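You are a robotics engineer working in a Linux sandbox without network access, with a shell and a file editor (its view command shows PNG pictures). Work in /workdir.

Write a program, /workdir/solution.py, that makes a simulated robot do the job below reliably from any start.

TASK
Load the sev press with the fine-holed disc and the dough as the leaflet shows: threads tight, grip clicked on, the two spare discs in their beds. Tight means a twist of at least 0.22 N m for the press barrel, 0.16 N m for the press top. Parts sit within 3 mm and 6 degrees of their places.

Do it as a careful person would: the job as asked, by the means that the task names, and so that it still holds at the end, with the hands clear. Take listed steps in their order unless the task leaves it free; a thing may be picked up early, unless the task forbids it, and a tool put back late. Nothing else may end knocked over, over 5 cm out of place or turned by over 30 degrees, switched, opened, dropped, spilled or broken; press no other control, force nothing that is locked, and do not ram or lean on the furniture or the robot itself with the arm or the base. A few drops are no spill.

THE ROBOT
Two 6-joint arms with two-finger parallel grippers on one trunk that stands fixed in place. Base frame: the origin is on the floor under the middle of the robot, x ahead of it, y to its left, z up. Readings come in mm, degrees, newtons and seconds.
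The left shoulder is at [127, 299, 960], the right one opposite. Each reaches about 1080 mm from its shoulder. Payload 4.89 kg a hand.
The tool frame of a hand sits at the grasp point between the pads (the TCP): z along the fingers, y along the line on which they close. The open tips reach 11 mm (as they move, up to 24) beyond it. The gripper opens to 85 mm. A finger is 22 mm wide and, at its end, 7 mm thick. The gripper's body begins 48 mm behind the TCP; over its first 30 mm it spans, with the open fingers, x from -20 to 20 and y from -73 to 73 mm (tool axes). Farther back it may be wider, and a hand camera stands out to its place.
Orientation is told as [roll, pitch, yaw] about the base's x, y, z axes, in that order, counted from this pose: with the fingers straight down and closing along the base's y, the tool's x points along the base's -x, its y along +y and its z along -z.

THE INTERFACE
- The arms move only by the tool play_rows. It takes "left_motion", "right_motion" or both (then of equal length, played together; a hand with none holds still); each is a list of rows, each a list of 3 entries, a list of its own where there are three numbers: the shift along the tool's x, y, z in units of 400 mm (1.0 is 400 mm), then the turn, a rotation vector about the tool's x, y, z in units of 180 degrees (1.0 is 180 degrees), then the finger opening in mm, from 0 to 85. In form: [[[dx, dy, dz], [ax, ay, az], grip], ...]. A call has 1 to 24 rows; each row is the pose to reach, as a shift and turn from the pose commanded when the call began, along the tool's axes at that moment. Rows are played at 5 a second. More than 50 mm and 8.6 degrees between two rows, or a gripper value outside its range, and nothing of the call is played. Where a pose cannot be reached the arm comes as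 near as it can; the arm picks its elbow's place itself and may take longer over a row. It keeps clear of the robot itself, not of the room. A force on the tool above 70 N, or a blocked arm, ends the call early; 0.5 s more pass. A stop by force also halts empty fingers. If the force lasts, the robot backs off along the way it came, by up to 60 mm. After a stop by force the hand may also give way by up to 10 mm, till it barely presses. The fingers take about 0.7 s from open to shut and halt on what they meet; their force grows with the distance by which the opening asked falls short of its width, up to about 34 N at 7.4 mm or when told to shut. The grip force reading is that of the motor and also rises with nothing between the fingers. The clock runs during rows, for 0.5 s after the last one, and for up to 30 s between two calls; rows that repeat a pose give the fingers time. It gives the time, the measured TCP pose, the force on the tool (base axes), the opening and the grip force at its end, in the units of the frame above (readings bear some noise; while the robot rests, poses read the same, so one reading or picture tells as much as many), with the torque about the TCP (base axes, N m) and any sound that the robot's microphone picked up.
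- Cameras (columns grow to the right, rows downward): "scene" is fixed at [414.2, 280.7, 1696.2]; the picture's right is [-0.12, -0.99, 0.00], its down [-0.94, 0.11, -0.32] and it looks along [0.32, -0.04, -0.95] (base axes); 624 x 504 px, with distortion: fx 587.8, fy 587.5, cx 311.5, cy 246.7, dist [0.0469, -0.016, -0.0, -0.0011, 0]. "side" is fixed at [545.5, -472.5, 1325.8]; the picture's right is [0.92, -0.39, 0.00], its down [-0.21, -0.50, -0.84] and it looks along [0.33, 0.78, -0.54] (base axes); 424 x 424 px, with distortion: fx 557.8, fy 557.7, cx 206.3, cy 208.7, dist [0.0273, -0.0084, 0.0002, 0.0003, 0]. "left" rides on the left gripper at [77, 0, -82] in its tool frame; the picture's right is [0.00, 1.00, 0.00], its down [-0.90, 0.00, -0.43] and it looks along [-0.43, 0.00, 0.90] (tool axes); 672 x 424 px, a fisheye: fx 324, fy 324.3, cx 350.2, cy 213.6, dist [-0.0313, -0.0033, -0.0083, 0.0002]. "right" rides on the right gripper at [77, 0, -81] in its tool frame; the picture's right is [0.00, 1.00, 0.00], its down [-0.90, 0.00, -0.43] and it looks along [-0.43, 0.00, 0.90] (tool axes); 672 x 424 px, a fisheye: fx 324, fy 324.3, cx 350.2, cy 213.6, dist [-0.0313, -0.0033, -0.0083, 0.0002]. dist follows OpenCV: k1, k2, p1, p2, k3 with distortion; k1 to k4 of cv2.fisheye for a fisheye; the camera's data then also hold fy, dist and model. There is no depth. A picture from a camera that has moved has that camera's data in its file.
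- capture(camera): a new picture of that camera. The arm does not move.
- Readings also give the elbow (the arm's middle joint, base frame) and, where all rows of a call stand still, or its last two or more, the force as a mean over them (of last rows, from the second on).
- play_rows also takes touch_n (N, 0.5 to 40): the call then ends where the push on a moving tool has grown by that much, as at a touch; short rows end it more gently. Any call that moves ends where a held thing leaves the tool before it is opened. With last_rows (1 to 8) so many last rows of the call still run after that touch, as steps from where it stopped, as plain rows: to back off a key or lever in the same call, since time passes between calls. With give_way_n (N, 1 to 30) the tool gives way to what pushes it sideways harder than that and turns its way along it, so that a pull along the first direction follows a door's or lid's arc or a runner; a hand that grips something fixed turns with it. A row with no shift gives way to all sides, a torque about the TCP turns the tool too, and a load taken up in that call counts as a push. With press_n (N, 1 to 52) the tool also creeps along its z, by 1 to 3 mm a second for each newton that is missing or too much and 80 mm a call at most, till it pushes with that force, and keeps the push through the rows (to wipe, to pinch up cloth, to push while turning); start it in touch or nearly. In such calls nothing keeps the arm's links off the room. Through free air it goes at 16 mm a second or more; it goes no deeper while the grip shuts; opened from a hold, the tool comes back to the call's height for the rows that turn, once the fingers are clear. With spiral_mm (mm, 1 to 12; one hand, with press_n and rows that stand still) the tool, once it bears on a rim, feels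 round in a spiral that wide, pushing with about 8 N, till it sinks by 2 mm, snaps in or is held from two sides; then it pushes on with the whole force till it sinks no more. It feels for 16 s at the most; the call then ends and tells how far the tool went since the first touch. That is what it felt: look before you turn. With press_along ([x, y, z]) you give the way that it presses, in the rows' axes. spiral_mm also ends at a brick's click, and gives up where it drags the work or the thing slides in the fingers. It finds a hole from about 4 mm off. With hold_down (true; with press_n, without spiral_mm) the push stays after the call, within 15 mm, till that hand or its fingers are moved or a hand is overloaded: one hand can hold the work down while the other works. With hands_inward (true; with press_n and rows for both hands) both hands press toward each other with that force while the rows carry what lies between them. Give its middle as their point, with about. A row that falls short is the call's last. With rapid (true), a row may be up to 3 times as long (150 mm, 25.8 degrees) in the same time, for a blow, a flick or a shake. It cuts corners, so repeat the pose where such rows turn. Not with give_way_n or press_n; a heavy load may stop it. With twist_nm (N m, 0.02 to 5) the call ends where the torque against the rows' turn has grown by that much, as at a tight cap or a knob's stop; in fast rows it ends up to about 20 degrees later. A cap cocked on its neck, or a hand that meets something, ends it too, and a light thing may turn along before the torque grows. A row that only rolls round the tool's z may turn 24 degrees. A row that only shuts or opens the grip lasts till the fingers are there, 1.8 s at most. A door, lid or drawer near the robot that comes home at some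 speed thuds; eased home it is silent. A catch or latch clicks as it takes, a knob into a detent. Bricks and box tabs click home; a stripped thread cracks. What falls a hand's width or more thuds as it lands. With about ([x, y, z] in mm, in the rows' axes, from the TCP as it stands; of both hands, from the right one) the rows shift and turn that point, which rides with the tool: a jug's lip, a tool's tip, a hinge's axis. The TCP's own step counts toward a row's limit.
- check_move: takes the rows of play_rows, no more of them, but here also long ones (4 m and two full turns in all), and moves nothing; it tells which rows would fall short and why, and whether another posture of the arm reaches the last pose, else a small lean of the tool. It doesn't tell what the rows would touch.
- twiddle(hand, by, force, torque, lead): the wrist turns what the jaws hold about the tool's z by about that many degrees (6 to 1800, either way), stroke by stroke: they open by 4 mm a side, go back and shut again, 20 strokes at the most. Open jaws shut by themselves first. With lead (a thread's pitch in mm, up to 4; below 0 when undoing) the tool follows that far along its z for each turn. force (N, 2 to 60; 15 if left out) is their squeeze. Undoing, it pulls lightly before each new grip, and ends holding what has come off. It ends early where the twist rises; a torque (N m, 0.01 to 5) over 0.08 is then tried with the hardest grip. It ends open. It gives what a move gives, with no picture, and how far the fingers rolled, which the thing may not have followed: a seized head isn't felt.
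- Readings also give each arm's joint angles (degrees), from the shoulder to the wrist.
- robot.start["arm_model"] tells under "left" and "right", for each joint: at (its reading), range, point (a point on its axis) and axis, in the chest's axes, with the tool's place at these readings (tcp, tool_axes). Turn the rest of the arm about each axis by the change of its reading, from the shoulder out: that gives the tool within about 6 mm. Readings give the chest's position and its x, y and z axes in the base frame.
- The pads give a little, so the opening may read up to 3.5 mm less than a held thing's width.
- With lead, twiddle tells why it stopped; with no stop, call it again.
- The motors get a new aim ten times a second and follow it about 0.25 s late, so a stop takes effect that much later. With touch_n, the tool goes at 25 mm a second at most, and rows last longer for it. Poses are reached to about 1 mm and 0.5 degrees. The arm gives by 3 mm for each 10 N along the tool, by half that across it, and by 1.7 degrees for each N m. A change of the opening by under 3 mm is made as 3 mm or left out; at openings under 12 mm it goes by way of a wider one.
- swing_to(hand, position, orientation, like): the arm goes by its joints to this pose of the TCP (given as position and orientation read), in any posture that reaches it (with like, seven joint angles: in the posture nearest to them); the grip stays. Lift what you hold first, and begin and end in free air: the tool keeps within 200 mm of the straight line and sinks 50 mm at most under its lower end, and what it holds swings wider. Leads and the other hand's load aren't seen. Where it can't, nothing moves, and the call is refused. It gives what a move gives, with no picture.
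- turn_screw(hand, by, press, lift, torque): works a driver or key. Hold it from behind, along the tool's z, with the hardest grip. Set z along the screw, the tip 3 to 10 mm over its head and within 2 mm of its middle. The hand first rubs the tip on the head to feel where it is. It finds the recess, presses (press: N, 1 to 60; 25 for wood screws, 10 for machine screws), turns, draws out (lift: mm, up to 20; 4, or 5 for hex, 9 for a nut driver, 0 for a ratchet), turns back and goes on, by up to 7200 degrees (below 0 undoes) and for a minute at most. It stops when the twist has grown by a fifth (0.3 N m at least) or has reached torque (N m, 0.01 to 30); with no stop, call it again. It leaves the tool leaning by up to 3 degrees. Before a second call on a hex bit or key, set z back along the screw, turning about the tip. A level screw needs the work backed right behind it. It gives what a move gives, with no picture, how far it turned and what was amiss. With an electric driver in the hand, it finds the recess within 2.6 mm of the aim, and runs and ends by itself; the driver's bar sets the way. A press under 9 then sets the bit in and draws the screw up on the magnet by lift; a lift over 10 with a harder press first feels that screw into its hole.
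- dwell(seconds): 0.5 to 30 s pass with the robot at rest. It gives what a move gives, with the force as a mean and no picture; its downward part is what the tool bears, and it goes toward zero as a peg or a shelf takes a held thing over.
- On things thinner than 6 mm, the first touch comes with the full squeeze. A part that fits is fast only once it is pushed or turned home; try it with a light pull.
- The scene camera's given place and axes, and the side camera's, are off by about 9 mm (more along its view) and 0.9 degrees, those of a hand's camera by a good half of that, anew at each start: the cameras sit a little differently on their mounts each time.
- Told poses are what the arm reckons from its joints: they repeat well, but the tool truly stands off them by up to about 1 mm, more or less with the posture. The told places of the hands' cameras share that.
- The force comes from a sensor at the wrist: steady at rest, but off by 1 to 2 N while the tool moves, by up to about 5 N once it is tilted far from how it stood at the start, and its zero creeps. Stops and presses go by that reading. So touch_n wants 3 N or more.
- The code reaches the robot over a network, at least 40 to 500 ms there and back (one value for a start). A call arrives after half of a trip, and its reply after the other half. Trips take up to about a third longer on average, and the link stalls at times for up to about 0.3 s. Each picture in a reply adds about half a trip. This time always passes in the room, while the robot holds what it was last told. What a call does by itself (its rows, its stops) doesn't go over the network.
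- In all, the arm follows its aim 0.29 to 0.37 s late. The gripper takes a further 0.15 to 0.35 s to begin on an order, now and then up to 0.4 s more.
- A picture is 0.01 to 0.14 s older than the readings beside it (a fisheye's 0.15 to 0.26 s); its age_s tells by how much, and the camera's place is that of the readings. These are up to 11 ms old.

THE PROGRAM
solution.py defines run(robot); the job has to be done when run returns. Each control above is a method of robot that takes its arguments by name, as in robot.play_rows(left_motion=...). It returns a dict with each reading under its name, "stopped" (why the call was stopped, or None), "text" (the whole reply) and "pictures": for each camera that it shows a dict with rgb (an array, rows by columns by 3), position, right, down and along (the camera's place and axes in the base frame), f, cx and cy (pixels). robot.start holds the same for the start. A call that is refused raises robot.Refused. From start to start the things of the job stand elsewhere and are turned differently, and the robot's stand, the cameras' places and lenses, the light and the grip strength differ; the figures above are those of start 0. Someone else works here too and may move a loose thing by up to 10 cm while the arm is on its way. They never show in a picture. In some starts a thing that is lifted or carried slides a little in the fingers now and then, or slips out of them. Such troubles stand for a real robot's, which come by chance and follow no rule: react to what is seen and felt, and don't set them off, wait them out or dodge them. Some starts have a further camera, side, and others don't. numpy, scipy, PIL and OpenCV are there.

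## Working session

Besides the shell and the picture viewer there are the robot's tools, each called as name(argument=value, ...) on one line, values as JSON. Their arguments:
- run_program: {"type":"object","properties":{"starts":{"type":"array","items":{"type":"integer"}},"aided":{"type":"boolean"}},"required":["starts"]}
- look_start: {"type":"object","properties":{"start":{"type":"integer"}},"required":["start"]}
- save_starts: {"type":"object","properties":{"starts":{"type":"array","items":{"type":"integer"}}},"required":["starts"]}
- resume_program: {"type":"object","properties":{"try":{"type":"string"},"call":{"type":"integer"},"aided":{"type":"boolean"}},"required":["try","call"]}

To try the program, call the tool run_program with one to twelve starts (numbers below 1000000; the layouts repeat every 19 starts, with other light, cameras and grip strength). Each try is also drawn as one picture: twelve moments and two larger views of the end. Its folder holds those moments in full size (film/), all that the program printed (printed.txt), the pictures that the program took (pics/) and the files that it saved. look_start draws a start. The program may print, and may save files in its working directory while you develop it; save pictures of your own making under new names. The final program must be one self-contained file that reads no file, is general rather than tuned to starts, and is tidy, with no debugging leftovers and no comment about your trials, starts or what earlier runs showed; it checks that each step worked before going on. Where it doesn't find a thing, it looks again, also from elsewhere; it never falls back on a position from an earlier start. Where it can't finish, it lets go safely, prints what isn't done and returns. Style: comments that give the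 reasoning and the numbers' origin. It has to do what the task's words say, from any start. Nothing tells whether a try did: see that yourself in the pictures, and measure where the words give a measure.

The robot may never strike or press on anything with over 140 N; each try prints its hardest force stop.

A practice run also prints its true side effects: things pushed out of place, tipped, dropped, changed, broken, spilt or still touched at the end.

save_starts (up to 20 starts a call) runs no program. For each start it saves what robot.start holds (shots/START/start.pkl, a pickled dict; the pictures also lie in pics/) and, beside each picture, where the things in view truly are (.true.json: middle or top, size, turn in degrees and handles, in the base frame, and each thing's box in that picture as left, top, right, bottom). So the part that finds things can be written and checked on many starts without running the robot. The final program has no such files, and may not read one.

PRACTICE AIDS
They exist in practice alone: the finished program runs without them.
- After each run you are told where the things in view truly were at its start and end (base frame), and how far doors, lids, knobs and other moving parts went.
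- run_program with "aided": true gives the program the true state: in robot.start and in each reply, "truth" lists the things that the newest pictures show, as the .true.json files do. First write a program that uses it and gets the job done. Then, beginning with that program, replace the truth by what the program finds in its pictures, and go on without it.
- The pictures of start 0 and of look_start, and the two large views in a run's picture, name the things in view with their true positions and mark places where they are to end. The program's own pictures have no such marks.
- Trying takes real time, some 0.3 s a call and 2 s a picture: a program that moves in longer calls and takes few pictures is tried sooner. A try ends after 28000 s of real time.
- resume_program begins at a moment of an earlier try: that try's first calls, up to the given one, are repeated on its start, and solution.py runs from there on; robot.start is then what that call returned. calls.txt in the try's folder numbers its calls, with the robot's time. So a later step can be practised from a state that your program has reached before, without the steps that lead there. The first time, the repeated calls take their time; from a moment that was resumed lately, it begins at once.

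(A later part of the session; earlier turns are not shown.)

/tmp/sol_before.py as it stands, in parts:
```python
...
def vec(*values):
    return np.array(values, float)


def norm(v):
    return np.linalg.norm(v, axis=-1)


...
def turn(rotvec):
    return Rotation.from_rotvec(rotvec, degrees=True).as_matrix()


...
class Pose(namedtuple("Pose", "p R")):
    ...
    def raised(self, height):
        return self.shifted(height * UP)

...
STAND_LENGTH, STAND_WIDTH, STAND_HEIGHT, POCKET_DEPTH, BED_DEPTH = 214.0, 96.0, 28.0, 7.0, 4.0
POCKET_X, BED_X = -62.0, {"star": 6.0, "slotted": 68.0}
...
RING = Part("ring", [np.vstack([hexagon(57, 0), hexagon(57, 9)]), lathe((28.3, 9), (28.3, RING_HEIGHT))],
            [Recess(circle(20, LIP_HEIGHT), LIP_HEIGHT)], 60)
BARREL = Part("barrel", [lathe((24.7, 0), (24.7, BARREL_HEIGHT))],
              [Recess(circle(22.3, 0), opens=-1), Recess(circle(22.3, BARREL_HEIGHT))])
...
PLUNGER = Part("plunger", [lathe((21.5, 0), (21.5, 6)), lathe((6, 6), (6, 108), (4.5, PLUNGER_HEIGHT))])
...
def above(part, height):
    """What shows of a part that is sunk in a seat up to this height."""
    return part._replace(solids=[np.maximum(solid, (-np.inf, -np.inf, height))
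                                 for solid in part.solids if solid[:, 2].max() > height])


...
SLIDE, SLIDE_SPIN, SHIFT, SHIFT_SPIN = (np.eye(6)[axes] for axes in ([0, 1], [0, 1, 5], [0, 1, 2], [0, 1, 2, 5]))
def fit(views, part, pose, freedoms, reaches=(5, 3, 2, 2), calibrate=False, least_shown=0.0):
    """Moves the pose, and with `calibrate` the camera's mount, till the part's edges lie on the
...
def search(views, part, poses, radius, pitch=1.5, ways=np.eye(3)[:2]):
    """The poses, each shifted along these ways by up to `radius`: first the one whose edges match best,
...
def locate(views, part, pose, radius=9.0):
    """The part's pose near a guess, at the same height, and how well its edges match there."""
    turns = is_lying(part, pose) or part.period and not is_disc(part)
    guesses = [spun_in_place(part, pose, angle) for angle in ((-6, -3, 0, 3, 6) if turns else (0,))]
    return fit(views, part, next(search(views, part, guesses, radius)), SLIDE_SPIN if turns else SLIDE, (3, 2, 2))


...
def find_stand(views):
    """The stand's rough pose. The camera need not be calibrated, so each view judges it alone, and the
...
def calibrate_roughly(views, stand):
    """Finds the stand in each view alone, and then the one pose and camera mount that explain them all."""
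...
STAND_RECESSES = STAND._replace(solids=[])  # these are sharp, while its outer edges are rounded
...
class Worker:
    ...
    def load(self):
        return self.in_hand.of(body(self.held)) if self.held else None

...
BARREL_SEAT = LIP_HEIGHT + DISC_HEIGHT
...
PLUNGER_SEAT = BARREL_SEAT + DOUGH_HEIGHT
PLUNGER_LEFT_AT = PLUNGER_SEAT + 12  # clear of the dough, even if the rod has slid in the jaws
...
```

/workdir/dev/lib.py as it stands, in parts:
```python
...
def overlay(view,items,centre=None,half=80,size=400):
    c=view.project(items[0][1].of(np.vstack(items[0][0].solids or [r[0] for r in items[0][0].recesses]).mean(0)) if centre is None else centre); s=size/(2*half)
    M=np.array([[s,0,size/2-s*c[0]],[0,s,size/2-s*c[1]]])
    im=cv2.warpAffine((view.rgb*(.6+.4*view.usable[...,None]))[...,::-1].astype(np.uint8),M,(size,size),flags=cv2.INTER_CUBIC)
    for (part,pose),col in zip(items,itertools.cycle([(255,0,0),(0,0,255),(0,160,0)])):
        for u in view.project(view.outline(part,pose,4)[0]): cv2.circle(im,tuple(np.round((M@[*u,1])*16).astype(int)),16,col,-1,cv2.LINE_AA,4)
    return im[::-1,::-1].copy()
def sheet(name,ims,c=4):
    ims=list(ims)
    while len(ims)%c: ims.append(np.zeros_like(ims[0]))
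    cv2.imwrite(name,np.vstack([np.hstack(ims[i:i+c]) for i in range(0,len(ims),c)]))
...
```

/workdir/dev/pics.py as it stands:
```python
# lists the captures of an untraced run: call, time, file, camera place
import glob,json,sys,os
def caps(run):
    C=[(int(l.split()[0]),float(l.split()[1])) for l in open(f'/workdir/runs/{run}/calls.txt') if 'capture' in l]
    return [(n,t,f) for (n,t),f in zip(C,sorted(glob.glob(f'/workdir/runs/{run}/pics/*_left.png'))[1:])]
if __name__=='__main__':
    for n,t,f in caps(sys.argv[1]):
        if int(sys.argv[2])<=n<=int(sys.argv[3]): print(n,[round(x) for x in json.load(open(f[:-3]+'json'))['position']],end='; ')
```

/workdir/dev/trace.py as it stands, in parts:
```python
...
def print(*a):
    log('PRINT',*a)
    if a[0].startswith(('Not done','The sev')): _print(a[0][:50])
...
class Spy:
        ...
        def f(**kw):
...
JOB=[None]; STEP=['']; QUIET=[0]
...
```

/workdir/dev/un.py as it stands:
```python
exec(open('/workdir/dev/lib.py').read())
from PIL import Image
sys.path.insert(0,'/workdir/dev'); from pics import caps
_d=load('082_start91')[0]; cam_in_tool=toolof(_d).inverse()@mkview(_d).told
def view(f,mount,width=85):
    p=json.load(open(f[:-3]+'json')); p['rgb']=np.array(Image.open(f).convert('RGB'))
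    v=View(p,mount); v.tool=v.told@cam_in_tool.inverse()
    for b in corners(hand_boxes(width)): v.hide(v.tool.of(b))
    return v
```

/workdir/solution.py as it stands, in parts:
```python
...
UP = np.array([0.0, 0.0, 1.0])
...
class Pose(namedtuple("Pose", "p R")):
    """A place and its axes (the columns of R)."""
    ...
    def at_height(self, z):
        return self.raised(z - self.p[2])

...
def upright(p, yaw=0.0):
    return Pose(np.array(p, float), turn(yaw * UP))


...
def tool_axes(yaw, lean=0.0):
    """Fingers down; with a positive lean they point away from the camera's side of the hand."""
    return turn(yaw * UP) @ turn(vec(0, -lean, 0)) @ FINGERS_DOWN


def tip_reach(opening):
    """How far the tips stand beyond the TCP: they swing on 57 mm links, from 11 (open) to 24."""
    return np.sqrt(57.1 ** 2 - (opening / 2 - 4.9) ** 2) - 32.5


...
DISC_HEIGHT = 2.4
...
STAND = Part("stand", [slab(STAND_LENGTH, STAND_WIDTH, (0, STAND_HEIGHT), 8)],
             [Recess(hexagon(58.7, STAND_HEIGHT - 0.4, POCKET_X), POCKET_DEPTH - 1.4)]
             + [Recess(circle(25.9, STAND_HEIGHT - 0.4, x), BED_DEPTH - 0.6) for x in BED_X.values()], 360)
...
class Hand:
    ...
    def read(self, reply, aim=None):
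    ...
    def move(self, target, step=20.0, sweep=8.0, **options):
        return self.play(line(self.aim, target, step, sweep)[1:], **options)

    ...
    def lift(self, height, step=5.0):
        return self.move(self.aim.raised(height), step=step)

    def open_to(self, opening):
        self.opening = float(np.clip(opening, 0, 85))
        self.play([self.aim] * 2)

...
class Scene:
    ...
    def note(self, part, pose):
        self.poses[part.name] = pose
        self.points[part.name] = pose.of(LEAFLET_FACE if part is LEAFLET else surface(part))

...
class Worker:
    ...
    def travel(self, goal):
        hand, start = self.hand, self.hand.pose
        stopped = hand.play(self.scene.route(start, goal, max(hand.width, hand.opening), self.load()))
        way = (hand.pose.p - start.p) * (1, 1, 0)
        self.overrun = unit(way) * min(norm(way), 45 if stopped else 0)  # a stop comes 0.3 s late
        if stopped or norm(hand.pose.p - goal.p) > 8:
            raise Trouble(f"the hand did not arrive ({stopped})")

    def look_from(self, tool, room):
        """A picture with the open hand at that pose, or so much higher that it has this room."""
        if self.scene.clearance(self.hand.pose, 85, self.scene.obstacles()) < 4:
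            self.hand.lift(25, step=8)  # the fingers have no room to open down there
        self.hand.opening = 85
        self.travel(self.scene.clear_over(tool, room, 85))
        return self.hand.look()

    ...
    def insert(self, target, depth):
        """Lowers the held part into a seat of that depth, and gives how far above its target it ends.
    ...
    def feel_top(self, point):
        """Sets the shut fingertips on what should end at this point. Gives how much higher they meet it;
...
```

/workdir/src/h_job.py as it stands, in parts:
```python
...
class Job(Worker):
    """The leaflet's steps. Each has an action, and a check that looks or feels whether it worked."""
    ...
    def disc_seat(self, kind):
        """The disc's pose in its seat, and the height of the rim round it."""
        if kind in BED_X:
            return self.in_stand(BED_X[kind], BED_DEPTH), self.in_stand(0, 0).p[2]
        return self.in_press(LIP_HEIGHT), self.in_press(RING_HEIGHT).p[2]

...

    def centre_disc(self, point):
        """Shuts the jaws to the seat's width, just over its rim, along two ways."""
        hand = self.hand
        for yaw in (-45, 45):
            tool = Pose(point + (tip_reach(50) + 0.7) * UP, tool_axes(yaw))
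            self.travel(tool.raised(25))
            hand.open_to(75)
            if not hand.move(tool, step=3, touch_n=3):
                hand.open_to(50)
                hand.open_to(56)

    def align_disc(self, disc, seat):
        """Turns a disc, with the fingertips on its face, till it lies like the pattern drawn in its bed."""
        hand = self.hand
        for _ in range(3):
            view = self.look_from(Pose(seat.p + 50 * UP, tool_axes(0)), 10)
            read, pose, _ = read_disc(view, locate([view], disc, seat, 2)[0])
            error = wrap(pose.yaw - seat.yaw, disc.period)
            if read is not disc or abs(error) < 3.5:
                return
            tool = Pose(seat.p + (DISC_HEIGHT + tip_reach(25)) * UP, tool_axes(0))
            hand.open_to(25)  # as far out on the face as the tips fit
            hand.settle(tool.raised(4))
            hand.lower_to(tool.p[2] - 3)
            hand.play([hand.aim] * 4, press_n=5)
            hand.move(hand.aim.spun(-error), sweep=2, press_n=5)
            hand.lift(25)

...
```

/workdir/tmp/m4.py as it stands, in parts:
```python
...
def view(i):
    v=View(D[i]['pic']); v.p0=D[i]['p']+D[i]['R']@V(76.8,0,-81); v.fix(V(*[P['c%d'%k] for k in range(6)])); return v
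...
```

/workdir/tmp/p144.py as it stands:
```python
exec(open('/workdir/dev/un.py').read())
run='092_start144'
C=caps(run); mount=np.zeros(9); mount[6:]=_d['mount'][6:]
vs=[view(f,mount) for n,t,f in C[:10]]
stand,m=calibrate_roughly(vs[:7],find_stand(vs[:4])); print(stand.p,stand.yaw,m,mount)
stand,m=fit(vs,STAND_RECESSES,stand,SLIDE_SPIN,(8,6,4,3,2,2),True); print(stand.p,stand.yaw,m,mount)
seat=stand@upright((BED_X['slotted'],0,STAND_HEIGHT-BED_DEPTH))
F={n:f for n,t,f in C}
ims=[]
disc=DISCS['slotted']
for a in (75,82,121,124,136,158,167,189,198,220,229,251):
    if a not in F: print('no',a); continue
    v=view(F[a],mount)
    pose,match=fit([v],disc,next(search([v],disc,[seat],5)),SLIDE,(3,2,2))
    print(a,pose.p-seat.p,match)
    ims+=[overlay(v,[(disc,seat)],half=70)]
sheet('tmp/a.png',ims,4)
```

View /workdir/tmp/a.png

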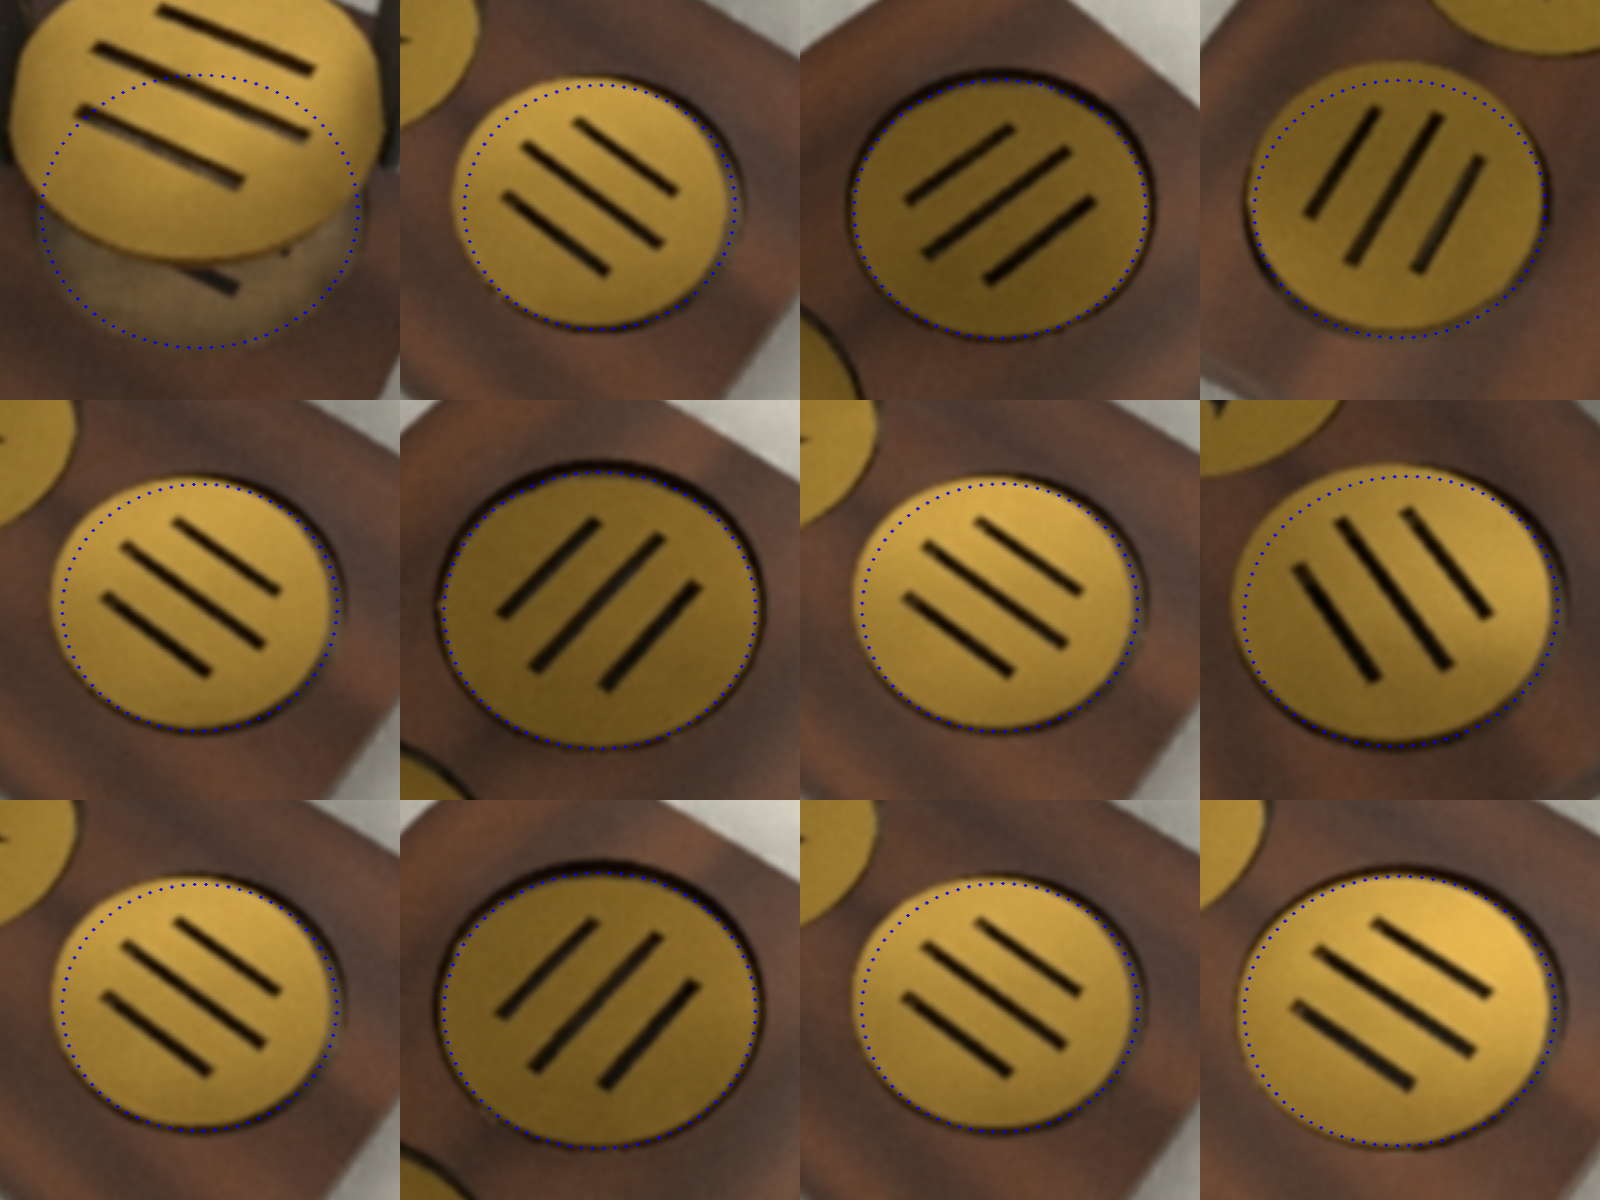

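```bash
cd /workdir && cat dev/build.sh; ls dev; cat src/z_*.py dev/trace*.py 2>/dev/null | head -80; sed -n 60,76p runs/092_start144/calls.txt; cat >> tmp/p144.py <<'E'
V=[view(F[a],mount) for a in (118,121,124)]
pose,match=fit(V,disc,seat.raised(1),np.eye(6)[:5],(5,3,2,2)); print(pose.p-seat.p,pose.tilt,pose.heading,match)
print('seat',seat.p, 'stand',stand.p.tolist(),stand.yaw,mount.tolist())
E
python3 tmp/p144.py | tail -2
```

```text
cd /workdir; cat src/[a-h]_*.py > solution.py; [ "$1" = dbg ] && cat dev/trace.py >> solution.py; python3 -m pyflakes solution.py 2>/dev/null; python3 -m py_compile solution.py; wc -l solution.py
base0.py
build.sh
dbg.py
dg.py
drop.py
e1.py
e10.py
e11.py
e2.py
e3.py
e4.py
e5.py
e6.py
e7.py
e8.py
e9.py
ed.py
ev.py
exp.sh
ik.py
last.sh
lg.py
lib.py
mont.py
pics.py
pinches.py
pn.py
rs.py
t1.py
t10.py
t11.py
t2.py
t3.py
t4.py
t5.py
t6.py
t7.py
t8.py
t9.py
trace.py
un.py
vis0.py
x.sh
x1.py
x10.py
x11.py
x114.py
x12.py
x13.py
x2.py
x3.py
x4.py
x5.py
x6.py
x7.py
x8.py
x9.py
x91.py
xbase.py
y1.py
y2.py
z1.py
z2.py
z3.py
z4.py


# ======== development tracer (not part of the final program)
import pickle,traceback,sys,time
np.set_printoptions(precision=1,suppress=True,linewidth=250)
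LOG=open('log.txt','w'); _print=print
def log(*a): _print(*a,file=LOG,flush=True)
def print(*a):
    log('PRINT',*a)
    if a[0].startswith(('Not done','The sev')): _print(a[0][:50])
TN={'ring':'six-sided ring','barrel':'press barrel','dough':'potato dough roll','top':'press top','grip':'wooden palm grip','stand':'sev press stand'}
def fmt(x):
    if isinstance(x,Pose): return '<%s y%.1f t%.1f>'%(x.p,x.yaw,x.tilt)
    if isinstance(x,Part): return x.name
    if isinstance(x,Grasp): return 'G(%d,%d,%d,%d)'%x[1:]
    if isinstance(x,(float,np.floating)): return '%.2f'%x
    if isinstance(x,tuple): return '('+' '.join(map(fmt,x))+')'
    if isinstance(x,dict): return ' '.join('%s %.2f'%(k[:7],v) for k,v in x.items())
    if isinstance(x,list): return '[%d]'%len(x)
    if isinstance(x,(View,Worker,Scene,Hand)) or callable(x): return ''
    return str(x)
class Spy:
    def __init__(s,robot):
        s._r=robot; s.start=robot.start; s.Refused=robot.Refused; s.D=[]; s.last=robot.start; s.n=0; s.T={}
    def __getattr__(s,k):
        def f(**kw):
            r=getattr(s._r,k)(**kw); s.n+=1
            fr=sys._getframe(1); names=[]
            while fr and len(names)<7: names.append(fr.f_code.co_name); fr=fr.f_back
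            who='<'.join([n for n in names if n not in('play','move','w','<lambda>','attempt')][:2])
            if k=='capture':
                T={t['name']:t for t in r.get('truth') or []}
                pic=dict(r['pictures'][kw['camera']]); pic['png']=cv2.imencode('.png',np.asarray(pic.pop('rgb'),np.uint8))[1]
                J=JOB[0]
                s.D.append(dict(n=s.n,who=who,cam=kw['camera'],pic=pic,read={a:b for a,b in s.last.items() if a.startswith('left')},truth=T,mount=J.hand.mount.copy(),held=J.held and J.held.name,in_hand=J.in_hand and tuple(J.in_hand),poses={a:tuple(b) for a,b in J.scene.poses.items()},step=STEP[0]))
                log('[%d] capture #%d'%(s.n,len(s.D)-1),who)
                for n,t in T.items():
                    o=s.T.get(n)
                    if 'shirt' not in n and o and (norm(vec(*o['centre'])-t['centre'])>1.8 or abs(o['tilt']-t['tilt'])>1): log('      TRUE',n,t['centre'],t['yaw'],t['tilt'],t['foot_top_z']); s.T[n]=t
                    s.T.setdefault(n,t)
            elif 'left_position' in r:
                s.last=r
                if 'right_motion' in kw: log('   R',vec(*r['right_position']),'F',vec(*r['right_ft_force']),'w',r['right_grip_width'],r['right_grip_force'],'elbow',r['right_joint angles'][3])
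                log('[%d]'%s.n,who,vec(*r['left_position']),vec(*r['left_orientation']),'F',vec(*r['left_ft_force']),'T',r['left_wrist_torque'][2],'w',r['left_grip_width'],r['left_grip_force'],('HEARD '+str(r['heard'])) if r.get('heard') else '',('touch' if 'changed by as much' in r['stopped'] else 'STOP '+r['stopped']) if r.get('stopped') else '')
            return r
        return f
JOB=[None]; STEP=['']; QUIET=[0]
def traced(f,name,quiet=False):
    def w(*a,**k):
        if a and isinstance(a[0],Worker): JOB[0]=a[0]
        if name=='attempt': STEP[0]=a[1].name; log('=====',a[1].name,'t=%.0f'%a[0].hand.robot.last['time'])
        t=time.process_time(); QUIET[0]+=quiet
        try: r=f(*a,**k)
        finally: QUIET[0]-=quiet
        if name=='slid_to':
            if r is not a[3]: log('   SLID',a[1].name,r.p-a[3].p,turn_between(a[3].R,r.R))
        elif name=='stray_spots': log('   strays',r)
        elif not QUIET[0] and name!='attempt': log('   >',name,' '.join(fmt(x) for x in a if not(isinstance(x,np.ndarray) and x.ndim>1)),'->',fmt(r),'%.1fs'%(time.process_time()-t))
        if name=='update':
            for n,p in a[0].poses.items(): log('        ',n,fmt(p))
        if name=='calibrate': log('   mount',a[0].hand.mount.round(2).tolist())
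        return r
    return w
for _c,_ns in ((Job,'attempt calibrate plan try_top_on_barrel insert screw_on feel_top push_stand look_closely pinch plan_shove'),):
    for _n in _ns.split():
        if hasattr(_c,_n): setattr(_c,_n,traced(getattr(_c,_n),_n,_n=='look_closely'))
Scene.update=traced(Scene.update,'update',True)
for _n,_q in (('fit',0),('locate',1),('find_stand',1),('read_disc',0),('slid_to',1),('stray_spots',1),('calibrate_roughly',1)): globals()[_n]=traced(globals()[_n],_n,_q)
_run=run
def run(robot):
    robot=Spy(robot)
    try: _run(robot)
    except Exception: log(traceback.format_exc()); _print(traceback.format_exc()[-700:])
    pickle.dump(robot.D,open('D.pkl','wb'))
60 129.6 s play_rows
61 132.6 s play_rows
62 133.6 s play_rows
63 133.8 s capture
64 137.1 s play_rows
65 138.1 s play_rows
66 138.3 s capture
67 140.2 s play_rows
68 142.0 s play_rows
69 144.4 s play_rows
70 145.4 s play_rows
71 147.7 s play_rows
72 149.1 s play_rows
73 151.9 s play_rows
74 153.0 s play_rows
75 153.2 s capture
76 155.0 s play_rows
[-0.43  1.42  2.55] 4.0436053129972205 -81.6017253801333 0.978319783197832
seat [857.   219.96 764.09] stand [897.7374845842717, 274.4018152541032, 740.086139909553] -126.80851232279299 [-3.310749198479465, 1.5461535107986732, 4.510632363111126, -0.07093003909271603, -0.3219383429525951, -0.5030619804593046, 0.0, 0.0, 0.0]
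```

```bash
cd /workdir && cat dev/ed.py && python3 - <<'E'
import sys; sys.path.insert(0,'dev')
s=open('src/h_job.py').read()
a=s.index('    def centre_disc'); b=s.index('    def align_disc')
s=s[:a]+'''    def centre_disc(self, point):
        """Shuts the jaws just over the seat's rim, along two ways, to 3 mm under the disc's width. They
        meet only the edge that rides on the rim, which falls as soon as it is pushed off."""
        hand = self.hand
        for yaw in (-45, 45):
            tool = Pose(point + (tip_reach(46) + 0.3) * UP, tool_axes(yaw))
            self.travel(tool.raised(25))
            hand.open_to(75)
            if not hand.move(tool, step=3, touch_n=3):
                hand.open_to(46)
                hand.open_to(56)

'''+s[b:]
open('src/h_job.py','w').write(s)
E
cat > dev/x144.py <<'E'
def _run(robot):
    job=Job(robot); JOB[0]=job
    job.hand.mount[:]=[-3.31,1.546,4.51,-0.071,-0.322,-0.503,0,0,0]
    job.scene.table=740.086
    job.scene.note(STAND,upright((897.737,274.40,740.086),-126.8085))
    seat,rim=job.disc_seat('slotted')
    def tell():
        job.look_from(Pose(seat.p + 75 * UP, tool_axes(0)), 10)
        T=robot.D[-1]['truth']
        for k in ('slotted disc','sev press stand'):
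            for n in T:
                if k.split()[0] in n: _print(n,T[n]['centre'],T[n]['yaw'],T[n]['tilt'],T[n]['foot_top_z'])
        _print('excess',job.feel_top(seat.p+DISC_HEIGHT*UP))
    tell()
    job.centre_disc(seat.at_height(rim).p)
    job.hand.lift(25)
    tell()
E
sh dev/build.sh dbg; cat dev/x144.py >> solution.py
```

```text
def sub(path,a,b,n=1):
    path='/workdir/src/'+path+'.py' if '/' not in path else path
    s=open(path).read(); assert s.count(a)>=1,(path,a); open(path,'w').write(s.replace(a,b,n))
def between(path,a,b,new):
    path='/workdir/src/'+path+'.py' if '/' not in path else path
    s=open(path).read(); i=s.index(a); j=s.index(b,i) if b else len(s); open(path,'w').write(s[:i]+new+s[j:])
1962 solution.py
```

resume_program(try="092_start144", call=81, aided=true)

```text
start 144: the program ran to its end; ended at 212 s after 25 calls; force stops 0; side effects: sev ribbon is still touched; picture: runs/093_start144/film.png
truly, at the start (base frame, mm): sev press stand middle [899.0, 276.0, 754.0], turned -127.0 degrees; six-sided ring middle [745.0, 351.0, 749.0], turned -93.0 degrees; fine-holed disc middle [723.0, 180.0, 761.0], turned -98.0 degrees; potato dough roll middle [808.0, 19.0, 770.0], turned -14.0 degrees; plunger middle [921.0, 452.0, 795.0], turned 167.0 degrees; star disc middle [712.0, 103.0, 761.0], turned -98.0 degrees; slotted disc middle [734.0, 257.0, 761.0], turned -98.0 degrees; press barrel middle [691.0, 444.0, 765.0], turned -51.0 degrees; press top middle [797.0, 451.0, 753.0], turned 145.0 degrees; wooden palm grip middle [815.0, 91.0, 759.0], turned 34.0 degrees; disc board middle [723.0, 180.0, 750.0], turned -98.0 degrees; steel saucer middle [907.0, 50.0, 745.0], turned 180.0 degrees;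 folded blue t-shirt middle [875.0, -178.0, 771.0], turned -89.0 degrees; folded blue t-shirt middle [873.0, -175.0, 750.0], turned -91.0 degrees
truly, at the end (base frame, mm): sev press stand middle [899.0, 276.0, 754.0], turned -127.0 degrees; six-sided ring middle [745.0, 351.0, 749.0], turned -93.0 degrees; fine-holed disc middle [723.0, 180.0, 761.0], turned -98.0 degrees; potato dough roll middle [808.0, 19.0, 770.0], turned -14.0 degrees; plunger middle [921.0, 452.0, 795.0], turned 167.0 degrees; star disc middle [894.0, 271.0, 765.0], turned 173.0 degrees; slotted disc middle [856.0, 221.0, 765.0], turned -125.0 degrees; press barrel middle [691.0, 444.0, 765.0], turned -51.0 degrees; press top middle [797.0, 451.0, 753.0], turned 145.0 degrees; wooden palm grip middle [815.0, 91.0, 759.0], turned 34.0 degrees; disc board middle [723.0, 180.0, 750.0], turned -98.0 degrees; steel saucer middle [907.0, 50.0, 745.0], turned 180.0 degrees; sev press leaflet middle [1127.0, 219.0, 873.0], turned -90.0 degrees; folded blue t-shirt middle [873.0, -175.0, 750.0], turned -91.0 degrees; folded blue t-shirt middle [875.0, -178.0, 771.0], turned -89.0 degrees
slotted disc [857.0, 223.0, 767.0] -127.0 5 [763.0, 771.0]
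sev press stand [899.0, 276.0, 754.0] -127.0 0 [740.0, 768.0]
sev press leaflet [1127.0, 219.0, 873.0] -90.0 0 [740.0, 1005.0]
excess 2.0246336825589424
slotted disc [856.0, 221.0, 765.0] -125.0 0 [764.0, 766.0]
sev press stand [899.0, 276.0, 754.0] -127.0 0 [740.0, 768.0]
sev press leaflet [1127.0, 219.0, 873.0] -90.0 0 [740.0, 1005.0]
excess -0.07536631744108035
```

```bash
cd /workdir && sh dev/build.sh && cat > tmp/pall.py <<'E'
exec(open('/workdir/dev/un.py').read())
from multiprocessing import Pool
def one(run):
    out=[run]
    C=caps(run); mount=np.zeros(9)
    vs=[view(f,mount) for n,t,f in C[:10]]
    stand,m=calibrate_roughly(vs[:7],find_stand(vs[:4]))
    stand,m=fit(vs,STAND_RECESSES,stand.at_height(740.05),SLIDE_SPIN,(8,6,4,3,2,2),True)
    ring=stand@upright((POCKET_X,0,STAND_HEIGHT-POCKET_DEPTH))
    P=[(n,f,vec(*json.load(open(f[:-3]+'json'))['position'])) for n,t,f in C]
    for (a,fa,pa),(b,fb,pb) in zip(P,P[1:]):
        if b-a<=4 and norm((pa-ring.p)[:2])<85 and norm((pb-ring.p)[:2])<85 and abs(pa[2]-pb[2])<2 and 990<pa[2]<1085 and norm(pa-pb)>120:
            V=[view(fa,mount),view(fb,mount)]
            seat=ring.raised(BARREL_SEAT); shape=above(BARREL,13)
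            pose,match=fit(V,shape,next(search(V,shape,[seat],5.2,ways=np.eye(3))),SHIFT)
            s=f'{a} z{pa[2]:.0f} barrel {pose.p-seat.p} {match:.2f}'
            if pa[2]>1050:
                h,slack=(PLUNGER_LEFT_AT,11) if pa[2]>1068 else (PLUNGER_SEAT,3.5)
                seat=ring.raised(h); shape=above(PLUNGER,6)
                pose,match=fit(V,shape,next(search(V,shape,[seat],3+slack,ways=np.eye(3))),SHIFT)
                s+=f'   rod {pose.p-seat.p} {match:.2f}'
            out.append(s)
    return '\n  '.join(out)
runs=[r.split('/')[-1] for r in sorted(glob.glob('/workdir/runs/092_*'))]
with Pool(4) as p:
    for r in p.imap(one,runs): print(r)
E
nproc; python3 tmp/pall.py
```

```text
1888 solution.py
2
092_start120
  228 z1003 barrel [0.02 1.19 5.09] 0.60
  272 z997 barrel [0.19 0.16 0.44] 0.87
  328 z1074 barrel [0.14 0.11 0.77] 0.84   rod [ 0.62 -0.03 -0.83] 0.91
  341 z1061 barrel [0.23 0.15 0.44] 0.88   rod [ 0.46  0.27 -0.76] 0.87
  364 z1019 barrel [-0.23 -0.29 -5.29] 0.29
  416 z1012 barrel [-1.65  4.25  0.93] 0.30
092_start131
  185 z1003 barrel [-1.68  4.73  1.83] 0.25
  281 z1004 barrel [0.61 0.35 6.46] 0.83
  327 z998 barrel [ 0.22 -0.18  0.28] 0.89
  376 z1073 barrel [ 0.28 -0.1   0.6 ] 0.78   rod [ 0.66  0.08 -0.88] 0.89
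  389 z1062 barrel [ 0.19 -0.22  0.73] 0.81   rod [ 0.28 -0.46  0.3 ] 0.86
  412 z1018 barrel [-4.25 -1.48  0.3 ] 0.29
  465 z1012 barrel [-4.21  0.76  0.45] 0.27
092_start132
  140 z1002 barrel [0.34 4.16 0.81] 0.25
  253 z1003 barrel [ 0.43 -0.13  6.51] 0.79
  297 z997 barrel [ 0.23 -0.02  0.46] 0.85
  345 z1073 barrel [ 0.16 -0.11  0.64] 0.77   rod [ 0.21  0.27 -0.39] 0.88
  358 z1062 barrel [-0.02 -0.09  0.79] 0.79   rod [ 0.19  0.01 -0.66] 0.88
  381 z1019 barrel [-0.99 -0.28 -5.96] 0.24
  434 z1012 barrel [4.13 0.23 2.78] 0.22
092_start133
  351 z1004 barrel [-0.69  0.17  6.69] 0.76
  395 z997 barrel [ 0.19 -0.12  0.57] 0.89
  444 z1074 barrel [ 0.32 -0.06  0.62] 0.76   rod [ 0.4  -0.41 -1.06] 0.83
  458 z1061 barrel [ 0.34 -0.17  0.29] 0.81   rod [ 0.42 -0.22 -1.93] 0.86
  481 z1019 barrel [ 0.19 -0.37 -7.67] 0.25
  537 z1012 barrel [-1.59  4.14  1.03] 0.26
092_start134
  167 z1003 barrel [-1.24 -0.57 -6.82] 0.26
  267 z1003 barrel [-0.03 -0.3   6.48] 0.82
  311 z998 barrel [ 0.07 -0.09  0.75] 0.90
  360 z1074 barrel [0.06 0.03 0.46] 0.84   rod [-0.46 -0.24 -1.67] 0.79
  373 z1061 barrel [ 0.07 -0.03  0.8 ] 0.87   rod [-0.22 -0.39  0.02] 0.82
  396 z1019 barrel [-4.13 -1.83 -0.21] 0.25
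  445 z1012 barrel [-3.2   3.2   1.62] 0.21
092_start135
  307 z1004 barrel [-0.37  0.27  6.69] 0.82
  357 z998 barrel [-0.09 -0.03  0.75] 0.87
  370 z1058 barrel [ 0.02 -0.17  0.86] 0.83   rod [-3.79  0.67 -4.31] 0.14
  449 z1074 barrel [ 0.12  0.91 -3.39] 0.63   rod [ 0.08 -0.07 -0.86] 0.82
  462 z1062 barrel [ 0.07 -0.23  0.73] 0.85   rod [ 0.3  -0.09 -0.28] 0.89
  478 z1019 barrel [-0.07  0.06  0.65] 0.83
  523 z1019 barrel [-0.21 -0.08 -4.85] 0.33
  576 z1013 barrel [-1.49  4.19  0.69] 0.31
092_start136
  195 z1004 barrel [0.24 0.6  6.16] 0.81
  245 z998 barrel [ 0.11 -0.08  0.23] 0.92
  327 z1075 barrel [-1.62 -1.62 -2.38] 0.43   rod [ 7.9   2.   -3.68] 0.45
  369 z1075 barrel [-1.46 -2.05 -3.09] 0.41   rod [ 5.5  -2.86  4.31] 0.61
  383 z1062 barrel [-0.18  0.26  0.3 ] 0.82   rod [ 3.64 -0.06  0.38] 0.40
  395 z1062 barrel [-0.16  0.31  0.61] 0.83   rod [1.68 0.42 1.89] 0.48
  407 z1062 barrel [0.09 0.21 0.42] 0.84   rod [ 1.9  -0.31 -0.07] 0.57
  445 z1019 barrel [ 0.22  0.27 -6.41] 0.30
  498 z1013 barrel [-2.15  4.25  2.15] 0.26
092_start137
  192 z1003 barrel [-0.1   0.5   6.58] 0.83
  239 z998 barrel [ 0.17 -0.1   0.38] 0.90
  289 z1074 barrel [ 0.11 -0.02  0.52] 0.80   rod [-0.04 -0.22 -1.71] 0.88
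  302 z1063 barrel [0.26 0.03 0.31] 0.84   rod [ 0.3  -0.07 -1.08] 0.85
  326 z1019 barrel [-0.38 -0.2  -5.97] 0.28
  379 z1012 barrel [-2.06  4.12  0.96] 0.28
092_start139
  232 z1003 barrel [-0.03  0.95  5.38] 0.62
  275 z997 barrel [-0.14  0.17  0.7 ] 0.89
  324 z1074 barrel [-0.15 -0.12  0.88] 0.81   rod [ 0.1  -0.15  2.05] 0.85
  337 z1060 barrel [-0.02  0.12  0.64] 0.83   rod [ 0.24 -0.08 -0.7 ] 0.87
  377 z1018 barrel [-0.1  -0.17 -7.18] 0.24
  428 z1012 barrel [-2.    4.12  1.56] 0.24
092_start144
  380 z1004 barrel [-0.36  0.31  6.73] 0.81
  435 z998 barrel [ 0.09 -0.23  0.64] 0.92
  485 z1073 barrel [-0.01 -0.13  1.03] 0.79   rod [-0.17 -0.2  -0.5 ] 0.79
  498 z1062 barrel [-0.07 -0.2   0.85] 0.86   rod [-0.22 -0.71  0.28] 0.80
  522 z1019 barrel [-3.33  2.88  5.84] 0.21
  574 z1013 barrel [-2.99  2.94  1.79] 0.22
092_start145
  233 z1004 barrel [0.12 0.23 6.88] 0.83
  290 z998 barrel [0.06 0.01 0.71] 0.92
  362 z1062 barrel [0.1  0.22 0.9 ] 0.86   rod [-0.12  0.14 -0.1 ] 0.92
  385 z1020 barrel [-4.53 -1.45  2.64] 0.29
  439 z1013 barrel [-4.02  1.76 -0.17] 0.25
092_start148
  229 z1005 barrel [-0.21  0.78  6.61] 0.86
  282 z998 barrel [-0.08 -0.02  0.46] 0.94
  323 z1059 barrel [0.   0.14 0.24] 0.96   rod [-1.4  -6.12  2.45] 0.15
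  393 z1075 barrel [-0.2   0.02  0.93] 0.73   rod [-0.13  0.03 -0.55] 0.93
  406 z1063 barrel [-0.1   0.06  0.46] 0.85   rod [-0.11  0.17 -1.22] 0.87
  429 z1020 barrel [-1.35 -0.4  -6.41] 0.28
  485 z1014 barrel [4.74 0.58 0.77] 0.23
```

```bash
cd /workdir && python3 dev/pics.py 092_start136 240 304; echo; sed -n 262,303p runs/092_start136/calls.txt | awk '{printf "%s:%s ",$1,$2}'; echo; sed -n 360,386p runs/092_start136/calls.txt | awk '{printf "%s:%s ",$1,$2}'; echo; cat > tmp/p136.py <<'E'
exec(open('/workdir/dev/un.py').read())
run='092_start136'
C=caps(run); mount=np.zeros(9); mount[6:]=_d['mount'][6:]
vs=[view(f,mount) for n,t,f in C[:10]]
stand,m=calibrate_roughly(vs[:7],find_stand(vs[:4]))
stand,m=fit(vs,STAND_RECESSES,stand,SLIDE_SPIN,(8,6,4,3,2,2),True); print(stand.p.tolist(),stand.yaw,m,mount.tolist())
ring=stand@upright((POCKET_X,0,STAND_HEIGHT-POCKET_DEPTH))
F={n:f for n,t,f in C}
ims=[]
for g in ((245,248),(299,302),(317,320,324),(327,330),(369,372),(383,386)):
    if g[0] not in F: print('no',g); continue
    V=[view(F[a],mount) for a in g]; seat=ring.raised(BARREL_SEAT); shape=above(BARREL,13)
    poses=[ring@Pose(np.zeros(3),turn(y*UP)@turn(vec(0,t,0)))@upright((0,0,BARREL_SEAT)) for t in (0,2,4,6) for y in range(0,360 if t else 1,30)]
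    pose,match=fit(V,shape,next(search(V,shape,poses,4,ways=np.eye(3))),np.eye(6)[:5])
    sp,sm=locate(V,STAND,stand)
    print(g,pose.p-seat.p,'tilt',round(pose.tilt,1),round(pose.heading),round(match,2),'stand',sp.p-stand.p,round(sp.yaw-stand.yaw,1),round(sm,2))
    ims+=[overlay(v,[(shape,seat),(shape,pose),(RING,ring)],half=70) for v in V[-2:]]
sheet('tmp/a.png',ims,4)
E
python3 tmp/p136.py
```

```text
245 [827, 152, 998]; 248 [828, 285, 997]; 251 [545, 166, 923]; 266 [789, 215, 1027]; 273 [867, 218, 997]; 276 [831, 441, 973]; 285 [789, 214, 1082]; 290 [802, 215, 1073]; 299 [827, 151, 1070]; 302 [828, 284, 1075]; 
262:561.5 263:564.9 264:569.2 265:570.4 266:570.7 267:572.5 268:578.3 269:580.8 270:582.5 271:586.9 272:588.1 273:588.4 274:593.1 275:594.2 276:594.5 277:596.5 278:599.1 279:600.2 280:602.0 281:603.5 282:606.5 283:610.5 284:611.6 285:611.9 286:613.7 287:615.5 288:616.6 289:617.8 290:618.1 291:619.9 292:622.9 293:626.0 294:627.6 295:628.7 296:631.7 297:635.3 298:636.4 299:636.7 300:641.7 301:642.8 302:643.1 303:647.5 
360:819.6 361:850.2 362:851.3 363:851.7 364:854.0 365:857.0 366:858.8 367:863.5 368:864.7 369:865.0 370:869.9 371:871.1 372:871.4 373:875.0 374:877.1 375:879.3 376:881.1 377:883.2 378:884.6 379:885.7 380:886.9 381:890.4 382:891.6 383:891.9 384:896.9 385:898.0 386:898.3 
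[832.9769825695234, 269.9374065558263, 740.0501158862808] 122.59117435867664 0.9708253358925144 [2.0450357159256463, 1.0547023220018494, -1.2626934664165559, 0.014558089302987572, 0.6748550435241701, -0.3578358238115149, 0.0, 0.0, 0.0]
(245, 248) [-0.29 -0.24  0.23] tilt 0.3 22 0.93 stand [ 0.23 -0.26  0.  ] -0.0 0.67
(299, 302) [-1.72  2.37  3.97] tilt 8.4 -83 0.74 stand [ 0.19 -0.12  0.  ] -0.0 0.72
(317, 320, 324) [-1.54  1.77  3.85] tilt 8.2 -83 0.77 stand [ 0.48 -0.24  0.  ] 0.0 0.78
(327, 330) [-1.7   2.24  4.13] tilt 8.5 -83 0.77 stand [ 0.34 -0.46  0.  ] -0.1 0.73
(369, 372) [-1.61  1.66  4.19] tilt 8.2 -83 0.73 stand [ 0.38 -0.54  0.  ] -0.1 0.75
(383, 386) [-1.91  1.45  0.29] tilt 1.2 -33 0.76 stand [ 0.27 -0.38  0.  ] -0.0 0.71
```

View /workdir/tmp/a.png

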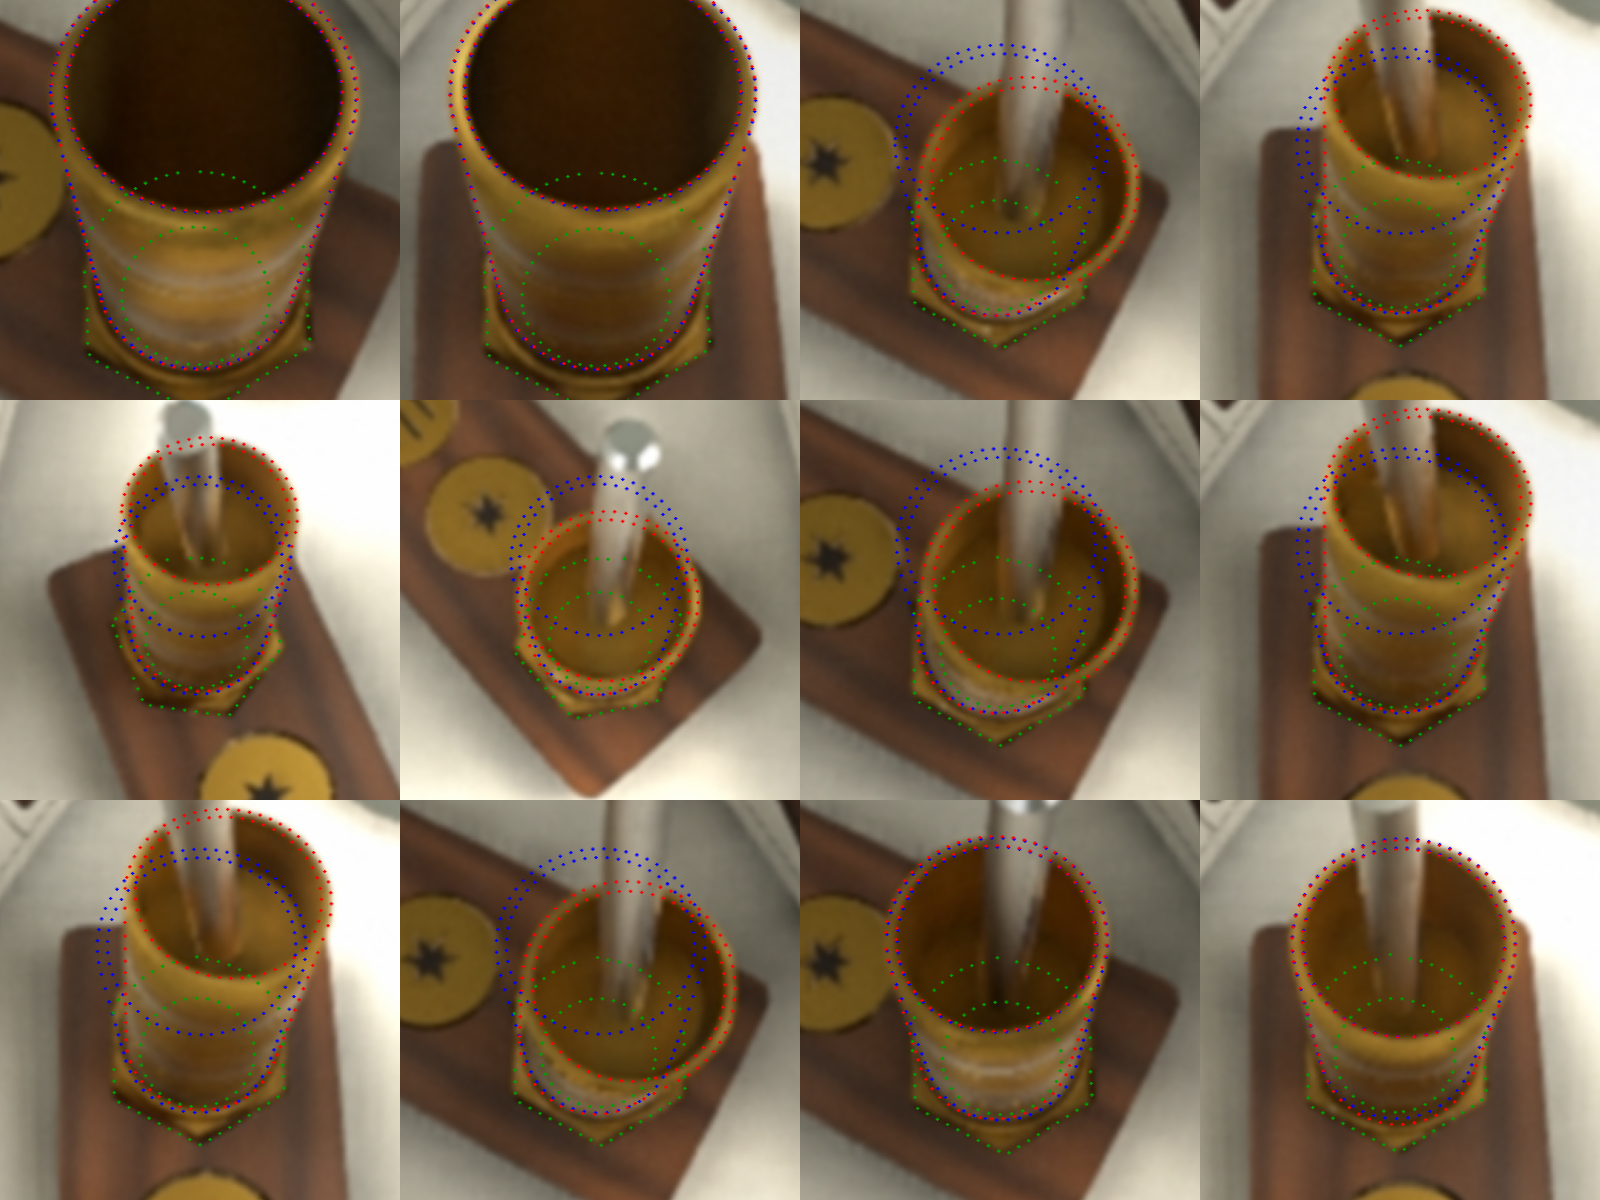

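```bash
cd /workdir && sh dev/build.sh dbg; cat dev/lg.py | head -30
```

```text
1962 solution.py
import sys,re,glob
# usage: lg.py run [first step regex] [last step regex]
L=open(glob.glob(f'/workdir/runs/{sys.argv[1]}/log.txt')[0]).read().split('\n')
a=sys.argv[2] if len(sys.argv)>2 else ''; b=sys.argv[3] if len(sys.argv)>3 else a
on=not a; seen=False; out=[]
for l in L:
    if l.startswith('====='):
        if a and seen and not re.search(b,l): break
        if a and re.search(a,l): on=True
        if on and a and re.search(b,l): seen=True
    if not on or re.match(r'\[\d+\] look<',l): continue
    l=re.sub(r' +',' ',l).replace('[ ','[').replace(' ]',']').replace('<fetch','').replace(' 0.0s','')
    l=re.sub(r'capture (#\d+).*',r'\1',l)
    m=re.match(r'\[\d+\] (settle|tighten|travel<look_at|travel<overview)',l)
    if m and m.group(1).startswith('travel') and 'STOP' not in l and 'HEARD' not in l: continue
    if m and out and re.match(r'\[\d+\] '+m.group(1),out[-1]) and 'HEARD' not in out[-1]: l+=' +'+'+'*out[-1].count('+'); out.pop()
    out.append(l[:200])
print('\n'.join(out))
```

run_program(starts=[136], aided=true)

```text
start 136: the program ran to its end; ended at 1073 s after 468 calls; force stops 0; side effects: none; picture: runs/094_start136/film.png
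truly, at the start (base frame, mm): sev press stand middle [834.0, 268.0, 754.0], turned 123.0 degrees; six-sided ring middle [661.0, 347.0, 749.0], turned -37.0 degrees; fine-holed disc middle [692.0, 185.0, 761.0], turned -90.0 degrees; potato dough roll middle [622.0, 165.0, 770.0], turned 66.0 degrees; plunger middle [909.0, 440.0, 795.0], turned 72.0 degrees; star disc middle [692.0, 107.0, 761.0], turned -90.0 degrees; slotted disc middle [692.0, 263.0, 761.0], turned -90.0 degrees; press barrel middle [716.0, 479.0, 765.0], turned -107.0 degrees; press top middle [836.0, 464.0, 753.0], turned -92.0 degrees; wooden palm grip middle [739.0, -2.0, 759.0], turned 75.0 degrees; disc board middle [692.0, 185.0, 750.0], turned -90.0 degrees; folded blue t-shirt middle [825.0, -178.0, 771.0], turned -89.0 degrees; folded blue t-shirt middle [823.0, -175.0, 750.0], turned -91.0 degrees; steel saucer middle [857.0, 50.0, 745.0], turned 180.0 degrees
truly, at the end (base frame, mm): sev press stand middle [834.0, 268.0, 754.0], turned 122.0 degrees; six-sided ring middle [866.0, 217.0, 770.0], turned 59.0 degrees; fine-holed disc middle [866.0, 216.0, 766.0], turned -92.0 degrees; potato dough roll middle [866.0, 218.0, 797.0], turned 78.0 degrees; plunger middle [866.0, 216.0, 882.0], turned 74.0 degrees; star disc middle [829.0, 273.0, 765.0], turned -55.0 degrees; slotted disc middle [796.0, 326.0, 765.0], turned -58.0 degrees; press barrel middle [866.0, 217.0, 820.0], turned 173.0 degrees; press top middle [866.0, 217.0, 874.0], turned -90.0 degrees; wooden palm grip middle [866.0, 216.0, 943.0], turned 78.0 degrees; disc board middle [692.0, 185.0, 750.0], turned -90.0 degrees
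The sev press is loaded.
```

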